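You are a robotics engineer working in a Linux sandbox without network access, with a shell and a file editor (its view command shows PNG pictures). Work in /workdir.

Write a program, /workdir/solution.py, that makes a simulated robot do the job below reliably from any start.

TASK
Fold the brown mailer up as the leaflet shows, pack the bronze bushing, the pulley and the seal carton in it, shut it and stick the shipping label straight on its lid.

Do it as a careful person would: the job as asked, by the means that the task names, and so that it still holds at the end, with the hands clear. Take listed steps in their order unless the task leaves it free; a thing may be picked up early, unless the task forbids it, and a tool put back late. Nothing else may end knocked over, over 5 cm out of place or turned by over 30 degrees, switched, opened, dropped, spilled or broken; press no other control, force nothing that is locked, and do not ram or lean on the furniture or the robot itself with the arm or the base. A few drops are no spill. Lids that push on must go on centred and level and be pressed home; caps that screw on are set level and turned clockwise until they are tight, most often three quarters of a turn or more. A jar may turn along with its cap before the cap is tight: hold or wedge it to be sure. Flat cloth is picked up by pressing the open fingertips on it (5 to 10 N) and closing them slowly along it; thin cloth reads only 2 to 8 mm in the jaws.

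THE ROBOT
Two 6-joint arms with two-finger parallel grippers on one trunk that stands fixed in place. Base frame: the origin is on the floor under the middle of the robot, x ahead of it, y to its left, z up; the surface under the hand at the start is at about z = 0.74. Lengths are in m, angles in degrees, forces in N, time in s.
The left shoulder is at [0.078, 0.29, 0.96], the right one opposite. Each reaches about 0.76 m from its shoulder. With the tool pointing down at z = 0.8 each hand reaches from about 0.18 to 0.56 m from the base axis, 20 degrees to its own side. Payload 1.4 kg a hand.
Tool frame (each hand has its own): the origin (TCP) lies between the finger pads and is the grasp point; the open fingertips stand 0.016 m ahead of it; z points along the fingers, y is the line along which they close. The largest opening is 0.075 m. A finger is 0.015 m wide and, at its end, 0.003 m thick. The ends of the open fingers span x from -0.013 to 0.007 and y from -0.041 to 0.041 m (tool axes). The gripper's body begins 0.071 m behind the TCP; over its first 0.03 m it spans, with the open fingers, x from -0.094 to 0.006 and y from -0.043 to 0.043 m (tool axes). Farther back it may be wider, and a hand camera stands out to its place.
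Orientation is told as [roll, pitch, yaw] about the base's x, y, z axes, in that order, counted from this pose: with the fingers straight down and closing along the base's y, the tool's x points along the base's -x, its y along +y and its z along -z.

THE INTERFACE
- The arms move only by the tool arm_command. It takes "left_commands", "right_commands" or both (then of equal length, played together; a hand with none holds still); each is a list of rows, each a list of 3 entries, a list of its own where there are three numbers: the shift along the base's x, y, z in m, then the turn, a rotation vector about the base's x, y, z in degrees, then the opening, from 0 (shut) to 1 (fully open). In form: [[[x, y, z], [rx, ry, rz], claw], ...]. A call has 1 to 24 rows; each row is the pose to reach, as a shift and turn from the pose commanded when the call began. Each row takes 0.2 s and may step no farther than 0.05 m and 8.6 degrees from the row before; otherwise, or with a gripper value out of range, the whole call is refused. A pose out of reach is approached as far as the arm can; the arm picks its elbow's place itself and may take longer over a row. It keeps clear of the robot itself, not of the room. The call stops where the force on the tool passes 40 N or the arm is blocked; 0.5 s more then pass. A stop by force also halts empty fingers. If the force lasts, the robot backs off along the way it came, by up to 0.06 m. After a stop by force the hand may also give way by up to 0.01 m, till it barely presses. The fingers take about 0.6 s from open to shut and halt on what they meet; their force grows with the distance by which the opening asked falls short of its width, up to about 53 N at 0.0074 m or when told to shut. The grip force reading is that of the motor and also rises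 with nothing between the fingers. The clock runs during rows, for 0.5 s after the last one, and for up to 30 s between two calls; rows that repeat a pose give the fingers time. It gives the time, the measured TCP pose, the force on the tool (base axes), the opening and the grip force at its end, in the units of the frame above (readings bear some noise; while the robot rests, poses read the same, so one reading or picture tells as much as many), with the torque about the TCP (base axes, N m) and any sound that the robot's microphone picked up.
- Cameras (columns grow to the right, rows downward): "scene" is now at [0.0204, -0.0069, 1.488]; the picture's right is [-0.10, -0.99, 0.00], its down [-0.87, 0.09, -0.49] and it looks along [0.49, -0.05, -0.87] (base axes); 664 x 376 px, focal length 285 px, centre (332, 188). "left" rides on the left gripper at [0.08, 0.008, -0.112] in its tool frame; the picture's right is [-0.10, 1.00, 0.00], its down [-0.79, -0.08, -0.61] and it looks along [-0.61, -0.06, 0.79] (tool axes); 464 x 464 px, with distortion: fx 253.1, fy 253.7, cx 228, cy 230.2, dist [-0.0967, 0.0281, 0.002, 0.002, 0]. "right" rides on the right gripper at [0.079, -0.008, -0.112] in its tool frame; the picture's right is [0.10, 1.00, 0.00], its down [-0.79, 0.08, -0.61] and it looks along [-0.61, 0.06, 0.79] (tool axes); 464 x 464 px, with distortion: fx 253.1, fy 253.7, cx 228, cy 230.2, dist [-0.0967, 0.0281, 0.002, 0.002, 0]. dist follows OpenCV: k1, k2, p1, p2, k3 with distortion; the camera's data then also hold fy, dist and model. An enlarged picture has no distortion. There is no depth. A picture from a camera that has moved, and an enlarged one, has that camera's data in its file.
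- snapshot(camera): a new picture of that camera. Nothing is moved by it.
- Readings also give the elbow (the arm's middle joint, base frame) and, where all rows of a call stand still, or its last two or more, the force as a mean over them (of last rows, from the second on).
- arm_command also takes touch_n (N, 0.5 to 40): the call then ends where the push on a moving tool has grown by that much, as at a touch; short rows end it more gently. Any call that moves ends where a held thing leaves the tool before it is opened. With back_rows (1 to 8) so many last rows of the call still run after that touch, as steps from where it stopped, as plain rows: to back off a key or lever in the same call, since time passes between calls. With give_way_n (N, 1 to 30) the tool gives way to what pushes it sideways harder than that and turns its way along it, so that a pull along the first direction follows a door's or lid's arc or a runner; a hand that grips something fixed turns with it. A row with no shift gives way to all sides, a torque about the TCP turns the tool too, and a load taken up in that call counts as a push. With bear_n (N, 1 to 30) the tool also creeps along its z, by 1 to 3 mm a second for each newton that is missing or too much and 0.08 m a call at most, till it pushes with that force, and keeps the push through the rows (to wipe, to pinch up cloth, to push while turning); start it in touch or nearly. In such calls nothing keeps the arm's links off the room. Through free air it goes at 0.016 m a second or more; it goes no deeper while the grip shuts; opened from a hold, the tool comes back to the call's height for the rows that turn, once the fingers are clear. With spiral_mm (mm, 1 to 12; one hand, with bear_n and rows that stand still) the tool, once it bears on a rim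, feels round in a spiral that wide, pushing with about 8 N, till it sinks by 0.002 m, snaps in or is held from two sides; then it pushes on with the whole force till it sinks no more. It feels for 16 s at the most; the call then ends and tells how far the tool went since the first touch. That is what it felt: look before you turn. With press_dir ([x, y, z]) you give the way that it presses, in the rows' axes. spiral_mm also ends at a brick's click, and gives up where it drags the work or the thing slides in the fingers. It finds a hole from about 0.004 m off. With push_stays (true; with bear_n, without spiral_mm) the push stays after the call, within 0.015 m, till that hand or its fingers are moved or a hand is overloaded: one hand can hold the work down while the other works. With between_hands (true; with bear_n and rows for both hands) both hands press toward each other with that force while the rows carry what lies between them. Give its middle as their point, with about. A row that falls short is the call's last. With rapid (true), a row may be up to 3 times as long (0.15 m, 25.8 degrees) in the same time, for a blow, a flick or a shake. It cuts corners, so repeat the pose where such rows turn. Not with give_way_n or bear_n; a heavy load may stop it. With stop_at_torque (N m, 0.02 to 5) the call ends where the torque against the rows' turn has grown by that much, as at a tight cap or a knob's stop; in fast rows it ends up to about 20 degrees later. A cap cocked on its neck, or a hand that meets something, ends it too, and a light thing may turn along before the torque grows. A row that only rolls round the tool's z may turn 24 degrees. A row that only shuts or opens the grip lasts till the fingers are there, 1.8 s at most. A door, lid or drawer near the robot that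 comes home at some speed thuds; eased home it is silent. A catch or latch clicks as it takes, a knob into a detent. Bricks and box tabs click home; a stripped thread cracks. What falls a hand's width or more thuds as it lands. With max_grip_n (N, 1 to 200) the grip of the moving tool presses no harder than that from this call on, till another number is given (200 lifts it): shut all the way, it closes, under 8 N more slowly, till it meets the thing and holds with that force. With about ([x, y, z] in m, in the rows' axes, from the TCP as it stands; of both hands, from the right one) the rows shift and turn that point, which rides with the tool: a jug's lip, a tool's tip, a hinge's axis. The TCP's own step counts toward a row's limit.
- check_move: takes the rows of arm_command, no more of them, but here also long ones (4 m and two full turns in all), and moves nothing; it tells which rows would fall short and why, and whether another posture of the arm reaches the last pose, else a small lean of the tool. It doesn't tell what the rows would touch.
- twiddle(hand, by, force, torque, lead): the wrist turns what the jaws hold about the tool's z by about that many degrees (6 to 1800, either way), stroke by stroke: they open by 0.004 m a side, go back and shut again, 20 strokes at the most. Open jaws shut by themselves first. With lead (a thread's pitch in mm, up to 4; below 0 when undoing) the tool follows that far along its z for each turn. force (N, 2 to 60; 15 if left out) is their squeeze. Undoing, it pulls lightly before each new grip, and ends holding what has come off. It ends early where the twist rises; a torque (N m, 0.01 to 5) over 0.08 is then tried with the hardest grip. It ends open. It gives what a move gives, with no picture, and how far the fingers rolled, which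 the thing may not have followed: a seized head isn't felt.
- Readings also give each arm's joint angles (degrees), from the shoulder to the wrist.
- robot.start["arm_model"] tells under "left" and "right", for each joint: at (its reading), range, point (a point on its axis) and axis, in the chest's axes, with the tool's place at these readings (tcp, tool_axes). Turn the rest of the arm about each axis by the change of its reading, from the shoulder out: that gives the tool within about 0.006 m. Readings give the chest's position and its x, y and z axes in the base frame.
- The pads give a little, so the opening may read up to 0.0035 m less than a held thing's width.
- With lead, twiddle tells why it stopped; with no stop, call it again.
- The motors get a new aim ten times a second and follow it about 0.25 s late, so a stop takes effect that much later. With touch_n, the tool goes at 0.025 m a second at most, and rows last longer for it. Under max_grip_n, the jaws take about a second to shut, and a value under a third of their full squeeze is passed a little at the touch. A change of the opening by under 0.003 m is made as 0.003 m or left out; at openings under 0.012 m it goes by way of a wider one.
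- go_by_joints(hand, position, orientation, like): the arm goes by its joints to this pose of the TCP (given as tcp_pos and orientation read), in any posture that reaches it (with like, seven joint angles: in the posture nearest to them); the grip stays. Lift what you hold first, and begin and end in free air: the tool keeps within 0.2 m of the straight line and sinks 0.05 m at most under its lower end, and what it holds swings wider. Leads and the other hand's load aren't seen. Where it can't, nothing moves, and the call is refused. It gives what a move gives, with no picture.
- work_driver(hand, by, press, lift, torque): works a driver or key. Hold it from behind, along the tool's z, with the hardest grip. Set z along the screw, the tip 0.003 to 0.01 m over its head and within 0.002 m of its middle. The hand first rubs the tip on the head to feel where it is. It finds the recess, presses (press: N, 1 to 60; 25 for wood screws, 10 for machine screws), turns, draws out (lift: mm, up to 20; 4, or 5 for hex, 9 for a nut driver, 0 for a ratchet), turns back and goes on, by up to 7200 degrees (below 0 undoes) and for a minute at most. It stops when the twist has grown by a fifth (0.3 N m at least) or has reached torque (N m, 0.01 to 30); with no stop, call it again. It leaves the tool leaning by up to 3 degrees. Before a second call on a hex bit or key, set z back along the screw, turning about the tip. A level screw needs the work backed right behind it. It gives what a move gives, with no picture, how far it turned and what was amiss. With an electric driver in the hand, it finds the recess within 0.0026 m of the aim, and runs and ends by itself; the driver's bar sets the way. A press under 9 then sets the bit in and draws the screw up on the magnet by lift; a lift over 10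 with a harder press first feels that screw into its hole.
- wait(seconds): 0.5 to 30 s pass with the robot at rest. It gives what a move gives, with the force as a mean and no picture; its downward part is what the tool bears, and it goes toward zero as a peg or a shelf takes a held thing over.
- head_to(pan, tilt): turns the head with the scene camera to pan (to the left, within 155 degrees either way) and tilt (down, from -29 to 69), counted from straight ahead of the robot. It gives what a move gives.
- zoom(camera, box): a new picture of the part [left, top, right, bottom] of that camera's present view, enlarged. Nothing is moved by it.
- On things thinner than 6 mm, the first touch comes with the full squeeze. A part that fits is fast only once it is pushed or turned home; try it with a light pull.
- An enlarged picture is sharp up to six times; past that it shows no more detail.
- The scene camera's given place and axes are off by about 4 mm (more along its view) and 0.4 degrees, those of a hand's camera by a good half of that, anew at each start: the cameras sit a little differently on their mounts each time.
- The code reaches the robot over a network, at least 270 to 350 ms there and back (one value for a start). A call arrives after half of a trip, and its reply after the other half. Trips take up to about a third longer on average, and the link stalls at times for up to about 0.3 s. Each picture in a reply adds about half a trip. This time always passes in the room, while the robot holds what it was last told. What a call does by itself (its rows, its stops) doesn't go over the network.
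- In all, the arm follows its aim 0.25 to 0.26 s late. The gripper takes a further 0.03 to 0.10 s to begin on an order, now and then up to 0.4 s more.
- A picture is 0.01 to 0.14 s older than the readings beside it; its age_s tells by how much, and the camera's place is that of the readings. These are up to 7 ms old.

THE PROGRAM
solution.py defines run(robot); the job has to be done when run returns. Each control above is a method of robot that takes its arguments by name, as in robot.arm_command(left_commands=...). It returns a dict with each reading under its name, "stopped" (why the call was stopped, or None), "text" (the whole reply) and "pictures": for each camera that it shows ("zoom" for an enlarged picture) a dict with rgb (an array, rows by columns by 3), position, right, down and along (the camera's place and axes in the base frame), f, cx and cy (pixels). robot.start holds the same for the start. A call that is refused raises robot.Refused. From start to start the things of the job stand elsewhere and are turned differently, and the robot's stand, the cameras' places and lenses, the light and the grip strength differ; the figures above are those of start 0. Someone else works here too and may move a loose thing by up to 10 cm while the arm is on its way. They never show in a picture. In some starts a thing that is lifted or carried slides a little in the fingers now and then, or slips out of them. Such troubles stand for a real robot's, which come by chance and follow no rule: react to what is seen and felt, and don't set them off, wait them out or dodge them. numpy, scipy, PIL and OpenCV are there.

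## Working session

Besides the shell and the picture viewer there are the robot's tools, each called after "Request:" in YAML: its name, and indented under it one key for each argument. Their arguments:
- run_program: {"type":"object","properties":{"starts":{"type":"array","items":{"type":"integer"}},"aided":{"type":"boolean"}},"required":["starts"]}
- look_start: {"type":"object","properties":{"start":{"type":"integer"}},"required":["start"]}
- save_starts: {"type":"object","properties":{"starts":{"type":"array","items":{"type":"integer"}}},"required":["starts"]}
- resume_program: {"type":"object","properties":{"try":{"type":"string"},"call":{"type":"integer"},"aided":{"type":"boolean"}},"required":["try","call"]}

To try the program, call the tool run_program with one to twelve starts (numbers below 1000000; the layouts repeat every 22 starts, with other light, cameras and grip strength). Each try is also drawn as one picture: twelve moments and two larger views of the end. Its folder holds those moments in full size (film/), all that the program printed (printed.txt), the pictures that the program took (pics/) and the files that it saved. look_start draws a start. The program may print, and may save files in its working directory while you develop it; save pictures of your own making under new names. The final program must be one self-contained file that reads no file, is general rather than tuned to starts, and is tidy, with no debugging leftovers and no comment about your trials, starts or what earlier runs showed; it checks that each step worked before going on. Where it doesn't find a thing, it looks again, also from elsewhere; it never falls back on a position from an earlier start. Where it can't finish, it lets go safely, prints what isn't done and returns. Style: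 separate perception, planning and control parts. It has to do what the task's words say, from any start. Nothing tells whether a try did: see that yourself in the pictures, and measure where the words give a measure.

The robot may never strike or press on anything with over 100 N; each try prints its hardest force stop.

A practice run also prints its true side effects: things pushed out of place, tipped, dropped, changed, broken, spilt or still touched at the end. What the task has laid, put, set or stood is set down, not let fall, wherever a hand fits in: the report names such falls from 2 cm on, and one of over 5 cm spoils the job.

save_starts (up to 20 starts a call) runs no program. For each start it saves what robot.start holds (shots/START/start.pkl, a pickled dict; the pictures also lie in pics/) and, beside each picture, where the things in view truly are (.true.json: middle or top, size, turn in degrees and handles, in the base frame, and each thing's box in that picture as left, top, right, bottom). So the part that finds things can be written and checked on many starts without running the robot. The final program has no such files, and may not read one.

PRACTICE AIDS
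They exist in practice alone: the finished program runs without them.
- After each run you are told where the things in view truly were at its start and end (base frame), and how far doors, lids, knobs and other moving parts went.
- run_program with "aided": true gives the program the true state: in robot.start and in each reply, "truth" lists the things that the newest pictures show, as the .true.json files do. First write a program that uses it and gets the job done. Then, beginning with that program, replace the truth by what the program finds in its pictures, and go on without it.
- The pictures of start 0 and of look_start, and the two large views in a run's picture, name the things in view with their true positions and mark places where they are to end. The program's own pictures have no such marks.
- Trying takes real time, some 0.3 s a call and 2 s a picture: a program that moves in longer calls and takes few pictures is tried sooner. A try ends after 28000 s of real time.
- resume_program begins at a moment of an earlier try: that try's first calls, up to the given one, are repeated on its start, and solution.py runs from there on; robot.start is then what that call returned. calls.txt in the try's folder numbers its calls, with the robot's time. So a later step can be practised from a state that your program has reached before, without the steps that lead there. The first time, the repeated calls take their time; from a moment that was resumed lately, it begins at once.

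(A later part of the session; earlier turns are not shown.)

```bash
cd /workdir && cat src/62_strokes.py src/70_steps.py dev/wrap.py dev/mk.py dev/dry.py dev/out.sh dev/o.sh
```

```text
class Touch(NamedTuple):
    """A waypoint of a stroke of the shut fingertips, which leaves the tool's attitude to the planner."""
    place: np.ndarray
    mailers: list  # the shapes that the mailer may have by then
    toward: np.ndarray = NO_PUSH  # the way in which the fingertips face the card
    force: float = 0.0
    back: float = 0.0  # how far the tool is drawn back along its length
    attitudes: np.ndarray = None  # the only tool axes allowed


def sample_attitudes(count=110, steepest=72):
    """Tool axes spread evenly over all leans and rolls."""
    leans = np.degrees(np.arccos(np.linspace(1, cos(steepest), count)))
    return np.array([
        leaning((cos(137.5 * n), sin(137.5 * n)), lean, (cos(roll), sin(roll)))
        for n, lean in enumerate(leans) for roll in range(0, 360, 18)
    ])


ATTITUDES = sample_attitudes()
NEARBY_TURNS = Rotation.from_rotvec(np.random.default_rng(0).normal(0, 5 * DEG, (200, 3))).as_matrix()


def tips_for(touch, axes):
    """The fingertips' middle when their leading corner is at a touch's place."""
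    lead = np.tanh(3 * touch.toward @ axes)
    corner = np.stack([1.5 + 5.5 * lead[..., 0], 3 * lead[..., 1], np.full(lead.shape[:-1], touch.back / MM)], -1) * MM
    return touch.place - (axes @ corner[..., None])[..., 0]


def shortfall(room, scale):
    """A cost that grows with the room that is missing, at the worst place and at all of them."""
    missing = (np.minimum(room, 0) / scale) ** 2
    return 0.7 * missing.max(-1) + 0.3 * missing.sum(-1)


def padded(balls):
    """Balls of an arm, grown by their share of the gap that the two arms keep."""
    return np.concatenate([balls[..., :3], balls[..., 3:] + np.minimum(balls[..., 3:], 0.02)], -1)


def room_to_body(balls):
    """How far balls keep from the plate on which the arms stand."""
    return np.maximum(balls[..., 0] - 0.18, balls[..., 2] - 0.895) - balls[..., 3]


def strain(chain, joints, push):
    """The cost of a push: the soft joints have to be commanded far beyond their posture."""
    bend = chain.push_torques(joints, push) / SERVO_STIFFNESS
    commanded = chain.balls(joints + bend, 0.0)[:-12]
    return ((np.linalg.norm(bend) / (15 * DEG)) ** 2 + shortfall(room_to_body(commanded) + 10 * MM, 3 * MM)
            + (max(4 - chain.margin(joints + bend), 0) / 1.5) ** 2)


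class Planner:
    """Finds attitudes and ways that keep an arm within its reach and off everything that it is not to touch."""

    def __init__(self, arms):
        self.arms = arms
        self.things = np.array([[0.0, 0.0, 0.0, 0.0]])  # balls that fill what stands on the table

    def costs(self, hand, tips, axes, width, mailers, others=None):
        """How bad poses are (under 1: good, over 20: unfit), and their joint readings."""
        arm = self.arms[hand]
        others = self.arms[other(hand)].balls() if others is None else others
        joints = arm.postures(tips, axes)
        margins = arm.chain.margin(joints)
        costs, fit = np.full(len(tips), np.inf), margins > 3
        if not fit.any():
            return costs, joints
        shape = hand_balls(width)
        spare = np.clip(0.12 * (-shape[:, 2] - 4 * MM), 0, 8 * MM)
        costs[fit] = (np.maximum(14 - margins[fit], 0) / 4) ** 2 + 0.5 * (1 + axes[fit, 2, 2])
        balls, links = carried(shape, tips[fit], axes[fit]), arm.chain.link_balls(joints[fit])
        numbers = np.flatnonzero(fit)

        def add(cost):
            """Add to the costs, and drop the poses that have become hopeless."""
            nonlocal numbers, balls, links
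            costs[numbers] += cost
            keep = costs[numbers] < 40 + 2 * costs[numbers].min()
            costs[numbers[~keep]] += 1000
            numbers, balls, links = numbers[keep], balls[keep], links[keep]

        def forward():
            return np.concatenate([balls, links[:, :5]], 1)

        def large():
            return np.concatenate([balls[:, shape[:, 3] > 5 * MM], links], 1)

        add(shortfall(balls[..., 2] - balls[..., 3] - 2 * spare - TABLE_Z, 3 * MM) + shortfall(room_to_body(forward()), 4 * MM)
            + shortfall(0.69 - large()[..., 0] - large()[..., 3], 5 * MM)
            + shortfall(np.linalg.norm(links[:, 5:, :3] - balls[:, -1:, :3], axis=2) - 0.085, 5 * MM))
        rods = [ends @ np.swapaxes(axes[numbers], 1, 2) + tips[numbers, None] for ends in hand_rods(width)]
        add(np.max([shortfall(-m.pierced(*rods), 1.5 * MM) for m in mailers], 0))
        spares = np.r_[spare, [8 * MM] * 5]
        add(np.max([shortfall(m.distance(forward()[..., :3]) - forward()[..., 3] - spares, 3 * MM) for m in mailers], 0))
        add(shortfall(gaps(padded(large()), padded(others[others[:, 3] > 5 * MM])), 6 * MM))
        add(shortfall(gaps(forward(), self.things) - 12 * MM, 3 * MM))
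        return costs, joints

    def stroke(self, hand, touches, others=None, start=None):
        """The worst pose's cost and the aims of the best way through the touches."""
        total, postures, history = np.zeros(1), None if start is None else start[None], []
        for touch in touches:
            axes = ATTITUDES if touch.attitudes is None else touch.attitudes
            tips = tips_for(touch, axes)
            costs, joints = self.costs(hand, tips, axes, 0.0, touch.mailers, others)
            best = np.argsort(costs)[:min(500, (costs < 1000).sum())]
            if len(best) == 0:
                return np.inf, []
            steps = np.zeros((1, len(best))) if postures is None else cdist(postures, joints[best]) / DEG
            steps = (steps / 22) ** 2 + (np.maximum(steps - 28, 0) / 4) ** 2
            ways = total[:, None] + steps
            total, postures = ways.min(0) + costs[best], joints[best]
            history.append((axes[best], ways.argmin(0), costs[best], tips[best], touch))
        aims, worst, index = [], 0.0, total.argmin()
        for axes, before, costs, tips, touch in history[::-1]:
            aims.insert(0, Aim(tips[index], axes[index], 0.0, touch.force * touch.toward))
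            worst, index = max(worst, costs[index]), before[index]
        return worst, aims

    def swept(self, hand, aims):
        """The larger balls that an arm fills on its way through aims."""
        arm = self.arms[hand]
        balls = np.vstack([arm.balls(arm.postures(aim.tip, aim.axes), aim.width) for aim in aims])
        return balls[balls[:, 3] > 5 * MM]

    def hold(self, hand, places, force, mailers, others):
        """Cost and aim of the best way to hold the card down at one of some places while the other arm works."""
        chain, options = CHAINS[hand], []

        def rate(place, axes, count):
            tips = tips_for(Touch(place, None, -UP), axes)
            costs, joints = self.costs(hand, tips, axes, 0.0, mailers, others)
            best = np.argsort(costs)[:min(count, (costs < 1000).sum())]
            costs = costs[best] + self.costs(hand, tips[best] - 0.04 * axes[best, :, 2], axes[best], 0.0, mailers[:1])[0]
            for cost, index in zip(costs, best):
                options.append((cost + strain(chain, joints[index], -force * UP), place, Aim(tips[index], axes[index], 0.0)))
            options.sort(key=lambda option: option[0])

        for place in places:
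            rate(place, ATTITUDES[ATTITUDES[:, 2, 2] < -cos(52)], 30)
        for _, place, aim in options[:4]:
            rate(place, NEARBY_TURNS @ aim.axes, 10)
        return (options[0][0], options[0][2]) if options else (np.inf, None)

    def route(self, hand, aim, mailer):
        """Aims between which the arm can swing joint by joint from where it is to another aim."""
        arm = self.arms[hand]
        here = arm.aim()._replace(push=NO_PUSH)

        def over(point, height):
            return point._replace(tip=np.r_[point.tip[:2], max(point.tip[2], TABLE_Z + height)])

        high = ready_aim(hand, aim.width)
        routes = [[aim]]
        for height in (0.12, 0.19, 0.26):
            routes += [[over(aim, height), aim], [over(here, height), aim], [over(here, height), over(aim, height), aim]]
        routes += [[high, aim], [over(here, 0.19), high, aim], [over(here, 0.19), high, over(aim, 0.19), aim]]
        best = (np.inf, [aim])
        for route in routes:
            corners = [arm.postures(point.tip, point.axes) for point in [here] + route]
            if min(map(arm.chain.margin, corners[1:])) > 3:
                joints = np.vstack([np.linspace(a, b, 10)[1:] for a, b in zip(corners, corners[1:])])[:-1]
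                tips, axes = map(np.array, zip(*map(arm.pose_at, joints)))
                cost = self.costs(hand, tips - 8 * MM * UP, axes, max(aim.width, here.width), [mailer])[0].max()
                best = min(best, (cost, route), key=lambda option: option[0])
                if cost < 1:
                    break
        return best


# ======================================================================================
# The job, step by step
# ======================================================================================


class Job:
    def __init__(self, robot):
        self.belief = Belief()
        self.rig = Rig(robot, self.belief)
        self.eyes = Eyes(self.rig, self.belief)
        self.planner = Planner(self.rig.arms)

    @property
    def mailer(self):
        return self.belief.mailer()

    def get_bearings(self):
        self.rig.swing({hand: rest_aim(hand) for hand in HANDS})
        _, centre, _ = search_flat_blank(self.belief, self.eyes.survey())
        if not self.eyes.find_flat_blank(np.r_[centre, TABLE_Z]):
            raise Failure("the flat mailer was not found")
        for hand in HANDS:
            self.rig.swing({hand: ready_aim(hand)})
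            for aim in calibration_aims(self.rig.arms[hand], self.rig.arms[other(hand)], self.mailer, 6):
                self.rig.swing({hand: aim}, hold=3)
                self.eyes.calibrate_with(hand)
            self.rig.swing({hand: ready_aim(hand)})
            self.rig.swing({hand: rest_aim(hand)})

    def press_down(self, aims, force):
        rig = self.rig
        rig.swing({hand: aim._replace(tip=aim.tip + 0.08 * UP) for hand, aim in aims.items()})
        rig.move_together({hand: [Aim(aim.tip + 0.008 * UP)] for hand, aim in aims.items()}, hold=1)
        rig.move_together({hand: [Aim(aim.tip), Aim(push=-force * UP)] for hand, aim in aims.items()}, step=5 * MM, hold=1)

    def lift_off(self, *hands):
        arms = [self.rig.arms[hand] for hand in hands]
        self.rig.move_together({
            arm.hand: [Aim(arm.pose()[0], push=arm.row.push * UP), Aim(), Aim(arm.pose()[0] + 0.08 * UP)] for arm in arms
        })

    def place_blank(self, middle, yaw, force=8.0):
        """Drag the flat blank with two fingertips till its middle lies at a place and it has a yaw."""

        def error():
            return np.r_[middle - self.mailer.at(*TURNING_POINT)[:2], 0], wrap(yaw - self.mailer.yaw)

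        def arrived():
            return np.linalg.norm(error()[0]) < 0.012 and abs(error()[1]) < 4

        for _ in range(7):
            if arrived():
                return
            shift, swing = error()
            aims = drag_grips(self.mailer.on_panel("bottom", *TURNING_POINT[:2], 1.4), shift, np.clip(1.5 * swing, -65, 65))
            self.press_down(aims, force)
            turned = 0.0
            for _ in range(3):
                shift, swing = error()
                swing = np.clip(swing, -70 - turned, 70 - turned)
                paths = drag_paths(aims, shift, swing, force)
                self.rig.move_together(paths, step=30 * MM, spin=8, hold=1)
                aims, turned = {hand: path[-1] for hand, path in paths.items()}, turned + swing
                self.eyes.find_flat_blank(np.r_[middle, TABLE_Z])
                if arrived() or abs(turned) > 65:
                    break
            self.lift_off(*HANDS)
            self.rig.swing({hand: ready_aim(hand) for hand in HANDS})
            self.eyes.find_flat_blank(np.r_[middle, TABLE_Z])
        raise Failure("the flat mailer could not be brought into place")

    def travel(self, hand, aim):
        cost, route = self.planner.route(hand, aim, self.mailer)
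        log('    route', hand, len(route), round(cost, 1))
        for point in route:
            self.rig.swing({hand: point})

    def hold_down(self, hand, aim, force):
        back = -aim.axes[:, 2]
        self.travel(hand, aim._replace(tip=aim.tip + 0.05 * back + 0.02 * UP))
        self.rig.move(hand, Aim(aim.tip + 7 * MM * UP), hold=1)
        self.rig.move(hand, Aim(aim.tip), Aim(push=-force * UP), step=4 * MM, hold=1)

    def let_go(self, hand):
        aim = self.rig.arms[hand].aim()
        self.rig.move(hand, Aim(), Aim(aim.tip + 8 * MM * UP), Aim(aim.tip - 0.06 * aim.axes[:, 2] + 0.02 * UP))


# ---------------------------------------------------------------- development wrapper
import pickle, time, traceback, inspect
np.set_printoptions(suppress=True, precision=1, linewidth=220)
_log = open('log.txt', 'w')
def log(*a): print(*a, file=_log, flush=True)
SHORT = lambda k: ''.join(w[0] for w in k.replace('brown mailer ', '').replace('lid wing','Wing').replace('wall top','Top').replace('outer wall','Outer').replace('inner wall','Inner').split())
class Dev:
    n = 0; truth = {}; now = {}; marks = {}; views = []; job = None; last = None; npic = 0
class Proxy:
    def __init__(s, robot): s._r = robot; s.start = robot.start; s.note(robot.start)
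    def note(s, r):
        Dev.last = r
        for t in r.get('truth') or []: Dev.truth[t['name']] = t
        Dev.now = {t['name'].replace('brown mailer ', ''): t['now'] for t in r.get('truth') or [] if 'now' in t}
    def __getattr__(s, name):
        def call(**kw):
            r = getattr(s._r, name)(**kw); Dev.n += 1; s.note(r)
            ex = {k: v for k, v in r.items() if not k.startswith(('left_', 'right_', 'chest', 'head', 'truth', 'pict', 'text', 'time', 'left joints', 'right joints')) and v is not None and v != ''}
            ex = {k: v for k, v in ex.items() if not k.startswith('stopped in')}
            if ex: log('   #%d EXTRA' % Dev.n, ex)
            for line in (r.get('text') or '').split('\n'):
                if any(w in line.lower() for w in ('sound', 'click', 'thud', 'hear', 'microph', 'crack')): log('   #%d TEXT' % Dev.n, line)
            return r
        return call
def viewdata(v, rgb=True): return (v.name, {k: x for k, x in v.picture.items() if rgb or k != 'rgb'}, v.joints, v.widths)
def snapshot_state(job):
    ov = job.eyes.overview
    return pickle.dumps(dict(n=Dev.n, truth=Dev.truth, belief=job.belief.__dict__, rows={h: tuple(a.row) for h, a in job.rig.arms.items()},
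        reads={h: (a.joints, a.width) for h, a in job.rig.arms.items()}, overview=ov and viewdata(ov, False),
        job={k: v for k, v in job.__dict__.items() if k not in ('belief', 'rig', 'eyes', 'planner')}, things=job.planner.things))
def restore_state(job, blob):
    d = pickle.loads(blob); Dev.n = d['n']; Dev.truth = {**d['truth'], **Dev.truth}; job.belief.__dict__.update(d['belief']); job.__dict__.update(d['job']); job.planner.things = d.get('things', job.planner.things)
    for h, a in job.rig.arms.items(): a.row = Row(*d['rows'][h]); a.joints, a.width = d['reads'][h]
    if d['overview']:
        n, p, j, w = d['overview']; job.eyes.overview = View(n, dict(p, rgb=np.zeros((376, 664, 3), np.uint8)), j, w)
def mark(name=None):
    Dev.marks[str(Dev.n)] = snapshot_state(Dev.job)
    if name: Dev.marks[name] = Dev.marks[str(Dev.n)]; log('MARK', name, Dev.n)
_play, _view, _update = Rig.play, Rig.view, Eyes.update
def play(s, rows, hold=0, **o):
    try: return _play(s, rows, hold, **o)
    finally:
        mark()
        if getattr(Dev, 'trace', False): ang(); [show(h) for h in rows]
def view(s, name, box=None):
    v = _view(s, name, box); Dev.views.append(dict(view=viewdata(v), n=Dev.n, prior=pickle.dumps(Dev.job.belief.__dict__), truth=Dev.last.get('truth'))); Dev.npic += 1; return v
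def update(s, views, *a, **k):
    r = _update(s, views, *a, **k); M = s.belief.mailer()
    Dev.views[-1]['post'] = pickle.dumps(s.belief.__dict__)
    log('  #%d pic%d %s fit %.2f' % (Dev.n, Dev.npic - 1, views[0].name, r), M.origin[:2] * 1e3, '%.1f' % M.yaw, {SHORT(k): round(v) for k, v in M.angles.items() if abs(v) > 1}); return r
Rig.play, Rig.view, Eyes.update = play, view, update
def show(h, tag=''):
    a = Dev.job.rig.arms[h]; M = Dev.job.mailer; p = a.pose()[0]
    log('    ', tag, h[0], 'tip', M.axes.T @ (p - M.origin) * 1e3, 'lag', M.axes.T @ (a.aim().tip - p) * 1e3, 'F', M.axes.T @ a.force, 'w %.1f' % (a.width * 1e3))
def ang(tag=''):
    m = Dev.truth.get('brown mailer')
    if m: log('  #%d' % Dev.n, tag, m['centre'], m['yaw'], m['tilt'], {SHORT(k): round(v) for k, v in sorted(Dev.now.items()) if abs(v) > 1})
def peek(x=0, y=20, z=40, r=0.2): return Dev.job.eyes.close_view(Dev.job.mailer.at(x, y, z), r)
def run(robot):
    if 'left_tcp_pos' not in robot.start: robot.start.update({k: v for k, v in pickle.load(open('/workdir/shots/0/start.pkl', 'rb')).items() if k != 'truth'})
    job = Dev.job = Job(Proxy(robot)); t = time.time()
    if 'RESUME' in globals(): restore_state(job, RESUME)
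    try: exp(job)
    except Exception:
        log(traceback.format_exc()[-900:]); ang('failed'); peek()
    finally:
        pickle.dump(Dev.views, open('views.pkl', 'wb')); pickle.dump(Dev.marks, open('marks.pkl', 'wb')); log('calls', Dev.n, 'real %.0f s' % (time.time() - t))
"python3 dev/mk.py exp.py [RUN MARK]: builds solution.py for an experiment"
import sys,glob,pickle
def source(exp): return ''.join(open(f).read() for f in sorted(glob.glob('/workdir/src/*.py')))+open('/workdir/dev/wrap.py').read()+open('/workdir/dev/x.py').read()+open(exp).read()
def blob(run,mark):
    d=(glob.glob('/workdir/runs/%s_*'%run)+glob.glob('/workdir/runs/%s'%run))[0]; return d,pickle.load(open(d+'/marks.pkl','rb'))[mark]
if __name__=='__main__':
    s=source(sys.argv[1])
    if len(sys.argv)>2:
        d,b=blob(*sys.argv[2:4]); s+='\nRESUME='+repr(b)+'\n'; print(d.split('/')[-1],'call',pickle.loads(b)['n'])
    compile(s,'solution.py','exec'); open('/workdir/solution.py','w').write(s)
"python3 dev/dry.py exp.py RUN MARK : reach/clearance check with an ideal robot"
import sys,os; sys.path.insert(0,'/workdir/dev'); import mk,pickle,numpy as np
sys.argv[1]=os.path.abspath(sys.argv[1]); os.chdir('/workdir/tmp')
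src=mk.source(sys.argv[1]); exec(compile(src,'solution.py','exec'))
log=print
st=pickle.load(open('/workdir/shots/5/start.pkl','rb'))
class R:
    start=st
job=Dev.job=Job(R()); restore_state(job,mk.blob(*sys.argv[2:4])[1])
def play(s,rows,hold=0,**o):
    n=max(map(len,rows.values())); gap=1; mar=99; low=9
    for k in range(n):
        for h,r in rows.items(): a=s.arms[h]; a.row=r[min(k,len(r)-1)]; a.joints=a.row.wanted; a.width=a.row.width; mar=min(mar,a.chain.margin(a.joints))
        B={h:a.chain.balls(a.joints+a.errors(a.joints,NO_PUSH),a.width)+np.r_[a.belief.mean[BASE_SHIFT[h]],0] for h,a in s.arms.items()}
        gap=min(gap,gap_between(*B.values())); low=min([low]+[(B[h][66:,2]-B[h][66:,3]).min()-TABLE_Z for h in rows])
    Dev.n+=1
    if gap<0.04 or mar<6 or low<0.015: print('   !',Dev.n,list(rows),n,'rows gap %.0f margin %.0f low %.0f'%(gap*1e3,mar,low*1e3),[a.joints/DEG for h,a in s.arms.items() if h in rows])
    return {}
Rig.play=play; Rig.settle=lambda *a,**k:None; Rig.turn_head=lambda *a:None
peek=ang=show=mark=lambda *a,**k:None
for n in ('update','close_view','survey','find_flat_blank'): setattr(Eyes,n,lambda *a,**k:1)
Rig.view=lambda *a,**k:None
DRY=True
exp(job); print('ok',Dev.n)
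#!/bin/bash
d=$(ls -d /workdir/runs/* | sort -t/ -k4 -n | tail -1); sed 's/  */ /g' $d/log.txt | cut -c1-${W:-260}; [ -n "$1" ] && python3 /workdir/dev/mont.py "$@"; date
#!/bin/bash
# compact log
dev/out.sh "$@" | sed -e "s/'//g; s/: /=/g; s/, / /g" | grep -v '^ *route .* 0\.[0-9]$' | cut -c1-${W:-170}
```

```bash
cd /workdir && cat dev/x.py; cat dev/e18.py; cat dev/e21.py
```

```text
def finger_aim(place, axes, width, side):
    "middle of the fingertips when the finger on the given side has its pad's tip at a place"
    return place - axes[:, 1] * np.sign(axes[:, 1] @ side) * width / 2
def reach_to(job, hand, tip, axes, width=0.0, up=0.08):
    job.rig.swing({hand: Aim(tip + up * UP, axes, width)})
def press(job, hand, tip, axes, force, up=0.08):
    rig = job.rig
    reach_to(job, hand, tip, axes, None if False else 0.0, up); rig.move(hand, Aim(tip + 6 * MM * UP), hold=2); rig.settle(hand)
    rig.move(hand, Aim(tip), Aim(push=-force * UP), step=3 * MM, hold=1)
def let_go(job, hand, up=0.08, away=None):
    aim = job.rig.arms[hand].aim(); job.rig.move(hand, Aim(), Aim(aim.tip + (up * UP if away is None else away)))
def pinch_lift(job, hand, hinge, out, length, cam, tilt=42, pitch=0, grip=12, force=22, gap=7, inward=0):
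    rig, M = job.rig, job.mailer; o = M.way(*out, 0); axis = np.cross(o, UP); w0 = min(JAW_SPAN, (length + 2 * gap) * MM)
    place = M.at(*hinge, 2.8) - o * (w0 - length * MM) / 2
    base = leaning(M.way(*cam, 0), pitch, M.way(*cam, 0))
    def at(a, w, p, **k): R = turn(axis, a) @ base; return Aim(finger_aim(p, R, w, -o), R, **k)
    rig.swing({hand: at(-3, w0, place + 0.07 * UP, width=w0)})
    rig.move(hand, at(-3, w0, place + 0.006 * UP), hold=2); rig.settle(hand); show(hand, 'hover')
    down = -force * UP
    rig.move(hand, at(-3, w0, place), Aim(push=down), step=3 * MM, hold=1); show(hand, 'pressed')
    rig.move(hand, Aim(width=0.02, push=down), hold=6, max_grip_n=grip); w = rig.arms[hand].width; place = place + o * (w0 - w) / 2; show(hand, 'pinched')
    rig.move(hand, *[at(a, w, place, push=down - inward * o) for a in np.linspace(0, tilt, 6)], spin=8, hold=1); ang('lifted'); show(hand)
    peek(hinge[0], hinge[1], 20, 0.12)
    rig.move(hand, Aim(width=JAW_SPAN, push=down), hold=1, max_grip_n=200)
    rig.move(hand, at(tilt, w, place + 0.01 * UP), at(10, w, place + 0.07 * UP)); ang('rest')
def relook(job, shift=0.008, r=0.26, **folds):
    job.belief.expect_place(shift, 3)
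    for k, (a, s) in folds.items(): job.belief.expect_fold(k.replace('_', ' '), s, a)
    return job.eyes.update([peek(0, 40, 30, r)], reaches=(12, 8, 5, 3, 2))
def true_place(job, off=(0.009, 0.001)):
    m = Dev.truth['brown mailer']; job.belief.mean[[0, 1, 5]] = m['centre'][0] + off[0], m['centre'][1] + off[1], m['yaw'] * DEG; return job.mailer
def now(name): return Dev.now.get(name, np.nan)
def true_things(job):
    b = []
    for n in ('bronze bushing', 'pulley', 'seal carton'):
        b.append(np.r_[Dev.truth[n]['centre'][:2], TABLE_Z, 0.03])
    f = Dev.truth['label feeder']; R = turn(UP, f['yaw'])
    for x in (-.04, 0, .04):
        for y in (-.07, -.04, 0, .04): b.append(np.r_[R @ [x, y, 0] + np.r_[f['centre'][:2], TABLE_Z + 0.052], 0.03])
    job.planner.things = np.array(b)
def set_folds(job, **k):
    for n, a in k.items(): job.belief.expect_fold(n.replace('_', ' '), 2, a)
def true_folds(job):
    for n, a in Dev.now.items():
        if n in CREASES: job.belief.expect_fold(n, 1.0, a)
def tell(job, aims, tag=''):
    M = job.mailer
    for a in aims:
        w = -M.axes.T @ a.axes[:, 2]; c = M.axes.T @ a.axes[:, 0]
        log('     ', tag, (M.axes.T @ (a.tip - M.origin) * 1e3).round(), 'lean %.0f to %.0f' % (np.degrees(np.arccos(w[2])), np.degrees(np.arctan2(w[1], w[0]))), 'cam', c)
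def wait(job, s):
    if 'DRY' not in globals(): job.rig.take(job.rig.robot.wait(seconds=s))
def arc_touches(M, crease, spot, angles, moment, also=lambda a: {}):
    P = PANELS[crease]; r = abs(np.cross(P.axis, np.r_[spot, 0] * MM - P.pivot)[2]); out = []
    for a in angles:
        m = M.folded({crease: a, **also(a)})
        out.append(Touch(m.on_panel(crease, *spot, -1.4), [m], m.face(crease), moment(a) / r))
    return out
def touch_on(M, name, spot, folds, force=0):
    m = M.folded(folds); return Touch(m.on_panel(name, *spot, -1.4), [m], m.face(name), force)
def home(job):
    for h in HANDS: job.travel(h, ready_aim(h))
def idle(job,hand): return job.planner.swept(hand,[rest_aim(hand)])
def back_wall(job, hold_s=6, F=20):
    rig=job.rig; P=job.planner; M=job.mailer; X=-60; t0=M.angles['tuck flap']; soft={'left lid wing':25,'left back ear':25}
    T=[Touch(M.at(-90,262,6),[M],back=0.05),Touch(M.at(-90,262,6),[M]),Touch(M.at(-64,260,6),[M])]
    T+=[touch_on(M,'tuck flap',(X,252),{'back wall':a,'lid':.45*a,'tuck flap':t0+a,**soft},0.3) for a in (10,20,30)]
    T+=[touch_on(M,'lid',(X-10,165),{'back wall':42,'lid':12,**soft},0.7)]
    T+=arc_touches(M,'back wall',(-72,106),[55,70,90,110,130,140,150,158],lambda a:0.003*(0.45*a+3),lambda a:{'lid':min(0,90-a),'tuck flap':t0,**(soft if a<120 else {})})
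    c,aims=P.stroke('left',T,idle(job,'right')); log('stroke',c); tell(job,aims[::4]+aims[-1:])
    c,hold=P.hold('right',[M.at(x,-24,2.8) for x in (-20,0,20)],F,[M,M.folded({'back wall':160,'lid':-58,'tuck flap':t0})],P.swept('left',aims[7:])); log('hold',c); tell(job,[hold]); why(job,'right',hold,[M],P.swept('left',aims))
    job.hold_down('right',hold,F)
    h='left'; job.travel(h,aims[0]); rig.approach(h,aims[1]); show(h); mark('ready1')
    rig.move(h,*aims[2:7],step=10*MM); ang(); off=lead(job,h,aims[7:12]); crease_wall(job,h,'back wall',aims[12:],T[12:],off,hold_s); peek(0,30,50,.18)
    rig.move(h,*[a._replace(push=NO_PUSH) for a in aims[:6:-1]],step=15*MM); ang()
    set_folds(job,back_wall=90,lid=-30,left_back_ear=-44,right_back_ear=-44)
    a=rig.arms[h].aim(); rig.move(h,Aim(a.tip+M.way(-.07,0,0.01))); ang()
    job.let_go('right'); home(job); ang()
    relook(job,shift=.012,back_wall=(90,6),lid=(-30,8),left_back_ear=(-44,4),right_back_ear=(-44,4),tuck_flap=(20,5)); mark('back')
def front_wall(job, hold_s=5, X=10, F=22):
    rig=job.rig; P=job.planner; M=job.mailer; a0=M.angles['front wall']
    T=arc_touches(M,'front wall',(X,-103),[30,45,60,75,90,110,130,140,150,158],lambda a:0.003*(0.45*a+3),lambda a:{n:np.interp(a,[134,160],[0,-75]) for n in ('left front ear','right front ear')})
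    T[:3]=[t._replace(mailers=[M.folded({'front wall':a})]) for t,a in zip(T,(50,62,72))]
    edge=51.7+63*cos(a0)
    T=[Touch(M.at(X,-edge-12,7),[M],back=0.05),Touch(M.at(X,-edge-12,7),[M]),Touch(M.at(X,-edge+10,8),[M.folded({'front wall':40})],M.way(0,1,0),0.5)]+T
    c,aims=P.stroke('right',T,idle(job,'left')); log('stroke',c)
    c,hold=P.hold('left',[M.at(x,y,2.8) for x in (-70,-58) for y in (24,31)],F,[t.mailers[0] for t in T[6:]],P.swept('right',aims)); log('hold',c); tell(job,[hold])
    c,aims=P.stroke('right',T,P.swept('left',[hold])); log('stroke',c); tell(job,aims[::3])
    why(job,'left',hold,[t.mailers[0] for t in T],P.swept('right',aims)); job.hold_down('left',hold,F); ang('held')
    h='right'; job.travel(h,aims[0]); rig.approach(h,aims[1]); show(h); mark('ready2')
    rig.move(h,aims[2],step=8*MM,hold=2); ang(); show(h); rig.move(h,*aims[3:5],step=8*MM); ang(); show(h)
    off=lead(job,h,aims[5:10]); crease_wall(job,h,'front wall',aims[10:],T[10:],off,hold_s); peek(0,0,30,.15)
    rig.move(h,*[a._replace(push=NO_PUSH) for a in aims[:4:-1]],step=15*MM); a=rig.arms[h].aim(); rig.move(h,Aim(a.tip-0.06*a.axes[:,2])); ang()
    set_folds(job,front_wall=90,left_front_ear=-44,right_front_ear=-44); job.let_go('left'); home(job)
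    ang(); relook(job,shift=.012,front_wall=(90,6),back_wall=(90,5),left_front_ear=(-44,4),right_front_ear=(-44,4)); mark('front')
def coming(touch, far=0.07): return [touch._replace(back=far*k, force=0) for k in (1, .65, .35, .15)]
def ear_touches(M, side, end, top=168, r=36):
    sx = -1 if side == 'left' else 1; sy = -1 if end == 'front' else 1; name = '%s %s ear' % (side, end); a0 = M.angles[name]; wall=end+' wall'; T=[]
    for a in np.linspace(a0-32, top, int((top - a0+32) / 15) + 2):
        t = touch_on(M, name, (sx * (90 + r), sy * (51.7 + np.interp(a,[0,90,150],[17,30,20]))), {name:a}, (0.45 * max(a, 0) + 6) / r * (a>a0))
        ear = a + np.interp(a,[0,70],[32,0])
        T.append(t._replace(mailers=[M.folded({name:ear}), M.folded({name:ear, wall:np.interp(a,[0,50,110,150],[M.angles[wall],93,93,78])})][:1+(a>0)]))
    return name, coming(T[0]) + T
def why(job, hand, aim, mailers, others=None):
    "what limits a pose"
    arm=job.rig.arms[hand]; q=arm.postures(aim.tip,aim.axes); B=arm.balls(q,aim.width or 0.0); n=len(hand_balls(0)); far=B[B[:,3]>2.5*MM]
    d={}
    for name in NAMES:
        v=min((m.distance(far[:n,:3],[name])-far[:n,3]).min() for m in mailers)
        if v<0.008: d[SHORT(name)]=round(v*1e3)
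    o=job.rig.arms[other(hand)].balls() if others is None else others
    log('      why',d,'margin %.0f'%arm.chain.margin(q),'body %.0f'%(room_to_body(B[:n+5]).min()*1e3),'arm %.0f'%(gap_between(B,o)*1e3),'table %.0f'%((far[:,2]-far[:,3]).min()*1e3-740),(q/DEG).round())
def limited(v, size): return v * min(1, size / max(np.linalg.norm(v), 1e-9))
def lead(job, hand, aims, offset=NO_PUSH, step=10*MM, limit=0.02, gain=0.7):
    for aim in aims:
        job.rig.move(hand, aim._replace(tip=aim.tip + offset), step=step, hold=1)
        miss = aim.tip - job.rig.arms[hand].pose()[0]; offset = limited(offset + gain * miss, limit)
        ang('miss %s' % (job.mailer.axes.T @ miss * 1e3).round())
    return offset
def fold_reached(job, hand, crease):
    "the angle at which the fingertips hold a panel, and how far from the crease they touch it"
    m = job.mailer.folded({crease: 0}); P = PANELS[crease]; R, s = m.frames[crease]
    tip, axes = job.rig.arms[hand].pose(); v = (tip - s) @ R - P.pivot
    out = np.cross(UP, P.axis); a = np.degrees(np.arctan2(v[2], v @ out)) % 360; r = np.hypot(v[2], v @ out)
    return round(a + np.degrees(0.007 / r)), round(r*1e3)
def crease_wall(job, hand, crease, aims, T, offset, hold_s):
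    rig = job.rig
    for a, t, f in zip(aims, T, (12, 18, 20)):
        offset = offset - t.toward * (offset @ t.toward)
        rig.move(hand, a._replace(tip=a.tip + offset, push=f * t.toward), step=8*MM, hold=2); ang((f, fold_reached(job, hand, crease)))
    for f in (24, 28, 32):
        wait(job, 2); ang((f, fold_reached(job, hand, crease))); show(hand)
        if fold_reached(job, hand, crease)[0] > 158: break
        rig.move(hand, Aim(push=f * t.toward), hold=1)
    wait(job, hold_s); ang((f, fold_reached(job, hand, crease)))
def nudge(job, h, wall, x, to, z=48, hold_s=0):
    rig=job.rig; P=job.planner; M=job.mailer; sy=-1 if wall=='front wall' else 1; a0=M.angles[wall]; s=np.sign(to-a0)
    T=[]
    for a in (a0-s*14, a0, (a0+to)/2, to):
        m=M.folded({wall:a}); T.append(Touch(m.on_panel(wall,x,sy*(51.7+z),-1.4*s), [M.folded({wall:min(a,a0) if s<0 else max(a,a0)})], s*m.face(wall), 1.0*(a==to)))
    T=coming(T[0],.05)+T
    c,aims=P.stroke(h,T); log('nudge',c); tell(job,aims[4:5])
    job.travel(h,aims[0]); rig.move(h,*aims[1:4]); rig.approach(h,aims[4]); rig.move(h,*aims[5:],step=5*MM,hold=2); ang('nudged'); show(h)
    if hold_s: wait(job,hold_s)
    rig.move(h,*aims[5::-1],step=10*MM); true_folds(job); ang()
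def hold_for(job,o,x,F=15,others=None):
    M=job.mailer; c,hold=job.planner.hold(o,[M.at(x,y,2.8) for y in (-15,15)],F,[M],idle(job,other(o)) if others is None else others); log('hold',c); job.hold_down(o,hold,F)
def fold_ear(job, side, end, top=168, F=15, hold_s=0.5, keep=False):
    rig=job.rig; P=job.planner; M=job.mailer; h=side; o=other(h); sx=1 if side=='left' else -1; wall=end+' wall'
    name,T=ear_touches(M,side,end,top=top)
    if not rig.arms[o].row.push.any():
        c,aims=P.stroke(h,T,idle(job,o))
        c,hold=P.hold(o,[M.at(sx*x,y,2.8) for x in (60,) for y in (-15,15)],F,[M],P.swept(h,aims)); log('hold',c); tell(job,[hold]); job.hold_down(o,hold,F)
    if M.angles[wall]>90: nudge(job,h,wall,-sx*55,74)
    if 'DRY' not in globals(): true_place(job)
    M=job.mailer; name,T=ear_touches(M,side,end,top=top); c,aims=P.stroke(h,T); log(name,'stroke',c); tell(job,aims[1::5]+aims[-1:])
    job.travel(h,aims[0]); rig.move(h,*aims[1:4]); rig.approach(h,aims[4]); show(h); ang()
    rig.move(h,*aims[5:12],step=10*MM,hold=1); ang(); show(h)
    rig.move(h,*aims[12:16],step=10*MM,hold=1); ang(); show(h)
    rig.move(h,*aims[16:],step=10*MM,hold=3); ang(); show(h)
    if hold_s: wait(job,hold_s)
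    rig.move(h,*[a._replace(push=NO_PUSH) for a in aims[:-8:-1]],step=12*MM,hold=1)
    a=rig.arms[h].aim(); rig.move(h,Aim(a.tip-0.07*a.axes[:,2])); true_folds(job); ang('rest'); mark(side+end)
    if 'DRY' in globals(): job.belief.expect_fold(name,1,92)
    if not keep: job.let_go(o)
def moved(M, xy, yaw):
    p=M.placement.copy(); p[:2]=xy; p[5]=yaw*DEG; return Mailer(p,[M.angles[n]*DEG for n in CREASES])
def shift_box(job, xy, yaw, hands=HANDS):
    rig=job.rig; P=job.planner; M=job.mailer.folded({'front wall':90}); sw=wrap(yaw-M.yaw); n=max(2,int(abs(sw)/10)+2)
    Ms=[moved(M,M.origin[:2]+s*(np.array(xy)-M.origin[:2]),M.yaw+s*sw) for s in np.linspace(0,1,n)]; opts=[]
    for h in hands:
        G=[(x,cam,lean) for x in (-40,-25,25,40) for cam in (-1,1) for lean in (-35,-20,0,20,35)]
        c=np.max([P.costs(h,np.array([m.at(x,-51.7,40) for x,_,_ in G]),np.array([m.tool((sin(l),0,cos(l)),(cam,0,0)) for _,cam,l in G]),0.04,[m],idle(job,other(h)))[0] for m in Ms],0)
        opts.append((c.min(),h,G[c.argmin()]))
    c,h,(x,cam,l)=min(opts); log('shift',c,h,x,cam,l)
    aims=[Aim(m.at(x,-51.7,40),m.tool((sin(l),0,cos(l)),(cam,0,0))) for m in Ms]
    job.travel(h,Aim(aims[0].tip-0.05*aims[0].axes[:,2],aims[0].axes,0.04)); rig.approach(h,aims[0]); show(h)
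    rig.move(h,Aim(width=0.0),hold=8,max_grip_n=15); show(h); ang('gripped')
    rig.move(h,*[a._replace(tip=a.tip+0.004*UP) for a in aims],aims[-1],hold=2); show(h); ang('moved')
    job.belief.expect_place(0.005,2,xy,yaw); set_folds(job,front_wall=88)
    rig.move(h,Aim(width=0.04),hold=2,max_grip_n=200); rig.move(h,Aim(aims[-1].tip-0.06*aims[-1].axes[:,2])); ang('free'); return h
def plan_pinch(job, crease, spots, out, length, tilts, hands=HANDS, force=22):
    P=job.planner; M=job.mailer; o=M.way(*out,0); axis=np.cross(o,UP); w=length*MM; opts=[]
    for h in hands:
        G=[(s,cam,p) for s in spots for cam in (-1,1) for p in range(-30,46,10)]
        base=np.array([leaning(cam*axis,p,cam*axis) for _,cam,p in G]); places=np.array([M.at(*s,2.8) for s,_,_ in G])
        def cost(a):
            R=turn(axis,a)@base; tips=places+(turn(axis,a)@o)*w/2+0.004*UP
            c,q=P.costs(h,tips,R,w+0.004,[M.folded({crease:a-3})],idle(job,other(h)))
            return c+[strain(CHAINS[h],j,-force*UP) if v<100 else 0 for v,j in zip(c,q)]
        c0=np.maximum(cost(0),cost(20))+np.array([(p/30)**2 for _,_,p in G])
        for t in tilts:
            c=np.maximum(c0,cost(t))+(max(tilts)-t)/6; opts.append((round(c.min(),1),h,t,G[c.argmin()]))
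    return sorted(opts)
def pinch_auto(job, crease, spots, out, length, tilts=(36,44,52), hands=HANDS, force=22, **k):
    c,h,t,(s,cam,p)=plan_pinch(job,crease,spots,out,length,tilts,hands,force)[0]; log('pinch',c,h,t,s,cam,p)
    pinch_lift(job,h,s,out,length,cam*np.cross([*out,0],UP)[:2],tilt=t,pitch=p,force=force,**k); job.belief.expect_fold(crease,4,0.5*(t-6)); return h
def chain(side,o,t,i): return {side+' outer wall':o,side+' wall top':t,side+' inner wall':i}
def roll_plan(job, side, h, others, y=-22):
    P=job.planner; M=job.mailer; sx=-1 if side=='left' else 1; name=side+' inner wall'; i0=M.angles[name]+M.angles[side+' wall top']
    edge=163+62.6*cos(i0); inward=M.way(-sx,0,0); start=Touch(M.at(sx*(edge+10),y,7),[M],inward)
    T=coming(start,0.05)[::2]+[start]
    T+=[Touch(M.at(sx*(edge-np.interp(i0,[12,25],[5,13])),y,7),[M.folded(chain(side,0,0,i0+8))],inward)]
    S=[(6,2,i0+8,45),(14,4,i0+10,45),(24,7,30,44),(36,10,32,41),(48,12,34,37),(60,14,36,32),(70,16,36,27),(80,19,36,22),(88,22,36,18)]
    for o,t,i,r in S:
        c=touch_on(M,name,(sx*(163+r),y),chain(side,o,t,i),40/r)
        T.append(c._replace(mailers=[M.folded(chain(side,o,t,i+np.interp(o,[6,40],[20,0])))]))
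    T[:7]=[t._replace(attitudes=ATTITUDES[ATTITUDES[:,:,2]@inward>sin(30)]) for t in T[:7]]
    A=np.array([M.tool((0,-sin(l),cos(l)),(0,cam,0)) for l in (0,7,14) for cam in (-1,1)])
    end=M.folded(chain(side,90,90,90)); ok=P.costs(h,np.tile(M.at(sx*90,y,24),(len(A),1)),A,0.016,[end],others)[0]
    T[-1]=T[-1]._replace(attitudes=A[ok<ok.min()+2])
    c,aims=P.stroke(h,T,others); log('roll',c,ok.min()); return c,aims
def roll(job, side, F=20, y=-22, grip=25):
    rig=job.rig; P=job.planner; M=job.mailer; h=side; o=other(h); sx=-1 if side=='left' else 1
    c,aims=roll_plan(job,side,h,idle(job,o),y); tell(job,aims[2::3]+aims[-1:]); A=aims[-1].axes
    def jaws(xi,z,xo,fx=0,fz=0): return Aim(M.at(sx*(xi+xo)/2,y,z),A,(xo-xi)*MM,M.way(sx*fx,0,fz))
    x0,_,z0=M.axes.T@(aims[-1].tip-M.origin)/MM*[sx,1,1]
    over=[jaws(x0,z0,x0+w,-1.5,-2) for w in (12,24,36)]
    press=[jaws(x,z,112,-1.5,fz) for x,z,fz in ((78,76,-4),(78,69,-5),(77,62,-5))]
    down=[jaws(x,z,xo,fx,fz) for x,z,xo,fx,fz in ((72,54,110,0,-3),(68,44,108,0,-2),(68,30,104,0,-1),(68,18,101,0,0),(68,9,100,0,0))]
    c,hold=P.hold(o,[M.at(-sx*x,v,2.8) for x in (50,) for v in (-15,15)],F,[M],P.swept(h,aims+over+press+down)); log('hold',c); tell(job,[hold]); job.hold_down(o,hold,F)
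    job.travel(h,aims[0]); rig.move(h,aims[1]); rig.approach(h,aims[2]); show(h); mark('entry')
    rig.move(h,aims[3],step=8*MM,hold=1); ang(); show(h)
    for part in (aims[4:5],aims[5:7],aims[7:10],aims[10:]): rig.move(h,*part,step=12*MM,hold=1); ang(); show(h)
    if 'DRY' not in globals() and now(side+' outer wall')<60: raise Failure('slipped')
    rig.move(h,*over,hold=1); ang('open'); show(h); mark('open')
    off=NO_PUSH
    for a in press: off=lead(job,h,[a],off,step=4*MM); show(h)
    def go(tag,*a,**k): rig.move(h,*a,may_slip=3,**k); ang(tag); show(h)
    for part in (down[:1],down[1:2],down[2:]): go('down',*part,step=6*MM,hold=1)
    mark('down'); go('in',jaws(76,8,98),step=4*MM,hold=1)
    go('shut',Aim(width=0.0),hold=7,max_grip_n=grip); mark('shut'); clicks=rig.clicks
    for g in (12,15,10):
        c=rig.arms[h].pose()[0]; c[2]=TABLE_Z+0.006
        go('open',Aim(width=0.02),Aim(c+0.022*UP),step=6*MM,hold=1,max_grip_n=200)
        go('grip',Aim(width=0.0),hold=7,max_grip_n=g); go('slide',Aim(c,push=-(2*g+2)*UP),Aim(),step=4*MM,hold=1)
        if rig.clicks>clicks: break
    go('opened',Aim(width=0.03),hold=1,max_grip_n=200); go('out',jaws(74,95,104)); true_folds(job); job.let_go(o)
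def resync(job,h):
    if 'DRY' in globals(): return
    a=job.rig.arms[h]; q=a.joints.copy(); r=Dev.last
    job.rig.take(job.rig.robot.go_by_joints(hand=h,position=list(r[h+'_tcp_pos']),orientation=list(r[h+'_orientation']))); a.row=Row(q,q,a.row.width,NO_PUSH,np.zeros(6))
def exp(job):
    rig=job.rig; true_things(job)
    if 'DRY' in globals(): job.belief.mean[[0,1,5]]=.39,.05,-60*DEG; rig.swing({h:ready_aim(h) for h in HANDS})
    else: job.place_blank(np.array([.39,.05])+.035*np.array([sin(60),cos(60)]),-60); ang(); mark('placed')
    pinch_lift(job,'left',(-30,214.2),(0,1),57.6,(-1,0),pitch=25,tilt=52); set_folds(job,tuck_flap=23); home(job); relook(job,tuck_flap=(23,5))
    pinch_lift(job,'left',(-40,-51.7),(0,-1),62.9,(-1,0),pitch=15); set_folds(job,front_wall=17); home(job); relook(job,front_wall=(17,5)); mark('pinched')
    back_wall(job)
    front_wall(job)
def exp(job):
    resync(job,'left'); set_folds(job,right_outer_wall=90,right_wall_top=89,right_inner_wall=91); home(job); show('left'); show('right'); relook(job)
    pinch_auto(job,'left inner wall',[(-163,-28),(-163,28)],(-1,0),62.6); home(job); relook(job,0.003); mark('pinched')
    roll(job,'left'); home(job); relook(job); mark('rolled')
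```

```bash
cd /workdir && for r in 045 046 047 048 049 050 051 052; do d=$(ls -d runs/${r}_*); echo "== $d"; grep -n "llW\|rlW" $d/log.txt | sed 's/  */ /g' | cut -c1-220 | awk 'NR<=2{print} END{print}'; done; cat dev/e19.py; cat dev/e20.py | head -30; sed 's/  */ /g' runs/047_*/log.txt | cut -c1-200 | grep -v "route\|tip" | tail -40
```

```text
== runs/045_start5

== runs/046_start5

== runs/047_start5

== runs/048_start5

== runs/049_start5

== runs/050_start5

== runs/051_start5

== runs/052_start5

def exp(job):
    front_wall(job)
def exp(job):
    set_folds(job,right_outer_wall=51,right_wall_top=20,right_inner_wall=76)
    reroll(job,'right'); home(job); peek(0,0,30,.15); mark('rolled')
stroke 1.0781276809049443
hold 7.677439250368056
 [-68. 32. 5.] lean 47 to -153 cam [ 0.6 -0.8 0.2]
stroke 0.6011419865664653
 [ 36. -140. 46.] lean 39 to -31 cam [ 0.8 0.2 -0.5]
 [ 11. -99. 24.] lean 39 to -31 cam [ 0.8 0.5 -0.4]
 [ 6. -71. 51.] lean 39 to -31 cam [ 0.8 0.5 -0.4]
 [ 5. -25. 43.] lean 39 to -31 cam [ 0.8 0.5 -0.4]
 [ 4. -7. 25.] lean 39 to -31 cam [ 0.8 0.5 -0.4]
 why {'b': -1, 'fw': 0, 'bw': 5, 'lfe': 1, 'lbe': 5, 'lO': 0, 'lW': 7} margin 19 body 3 arm 50 table 1 [ 18. 41. 156. -58. 81. 96.]
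 #111 held [0.37, 0.046, 0.741] -59.0 0 {'bw': 93, 'fw': 18, 'lbe': -36, 'lW': 1, 'l': -29, 'rbe': -42}
MARK ready2 117
 #118 [0.37, 0.046, 0.741] -59.0 0 {'bw': 93, 'fw': 15, 'lbe': -36, 'lW': 1, 'l': -29}
 #119 [0.37, 0.046, 0.742] -59.0 0 {'bw': 93, 'fw': 34, 'lbe': -36, 'lW': 1, 'l': -29}
 #120 miss [-3. 17. 14.] [0.371, 0.046, 0.742] -59.0 0 {'bw': 93, 'fw': 40, 'lbe': -36, 'lW': 1, 'l': -29}
 #121 miss [-5. 8. 4.] [0.373, 0.046, 0.742] -58.0 0 {'bw': 92, 'fw': 63, 'lbe': -36, 'lW': 1, 'l': -29}
 #122 miss [-2. -2. -0.] [0.373, 0.046, 0.742] -58.0 0 {'bw': 92, 'fw': 87, 'lbe': -36, 'lW': 1, 'l': -29}
 #123 miss [ 0. -3. -1.] [0.374, 0.046, 0.742] -58.0 0 {'bw': 92, 'fw': 107, 'lbe': -36, 'lW': 1, 'l': -29}
 #124 miss [ 3. -2. -1.] [0.374, 0.046, 0.741] -58.0 0 {'bw': 92, 'fw': 126, 'lbe': -36, 'lW': 1, 'l': -29}
 #125 (12, (146, 53)) [0.374, 0.046, 0.741] -58.0 0 {'bw': 92, 'fw': 140, 'lbe': -36, 'lfe': -10, 'lW': 1, 'l': -29, 'rfe': -10}
 #126 (18, (155, 55)) [0.374, 0.046, 0.741] -58.0 0 {'bw': 92, 'fw': 151, 'lbe': -36, 'lfe': -39, 'lW': 1, 'l': -29, 'rfe': -39}
 #127 (20, (165, 55)) [0.374, 0.046, 0.741] -58.0 0 {'bw': 92, 'fw': 161, 'lbe': -36, 'lfe': -78, 'lW': 1, 'l': -29, 'rfe': -78}
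 #128 (24, (165, 56)) [0.374, 0.046, 0.741] -58.0 0 {'bw': 92, 'fw': 161, 'lbe': -36, 'lfe': -79, 'lW': 1, 'l': -29, 'rfe': -79}
 #129 (24, (165, 56)) [0.374, 0.046, 0.741] -58.0 0 {'bw': 92, 'fw': 162, 'lbe': -36, 'lfe': -79, 'lW': 1, 'l': -29, 'rfe': -79}
 #132 [0.374, 0.046, 0.741] -58.0 0 {'bw': 92, 'fw': 96, 'lbe': -36, 'lfe': -45, 'lW': 1, 'l': -29, 'rfe': -45}
 #136 [0.373, 0.046, 0.741] -58.0 0 {'lbe': -36, 'lfe': -45, 'lW': 1, 'l': -29, 'rfe': -45, 'tf': 22}
 #137 pic1 scene fit 0.81 [382.8 47.1] -57.6 {'fw': 97, 'bw': 91, 'l': -29, 'tf': 18, 'lfe': -46, 'lbe': -36, 'rfe': -45, 'rbe': -42}
MARK front 137
calls 137 real 102 s
```

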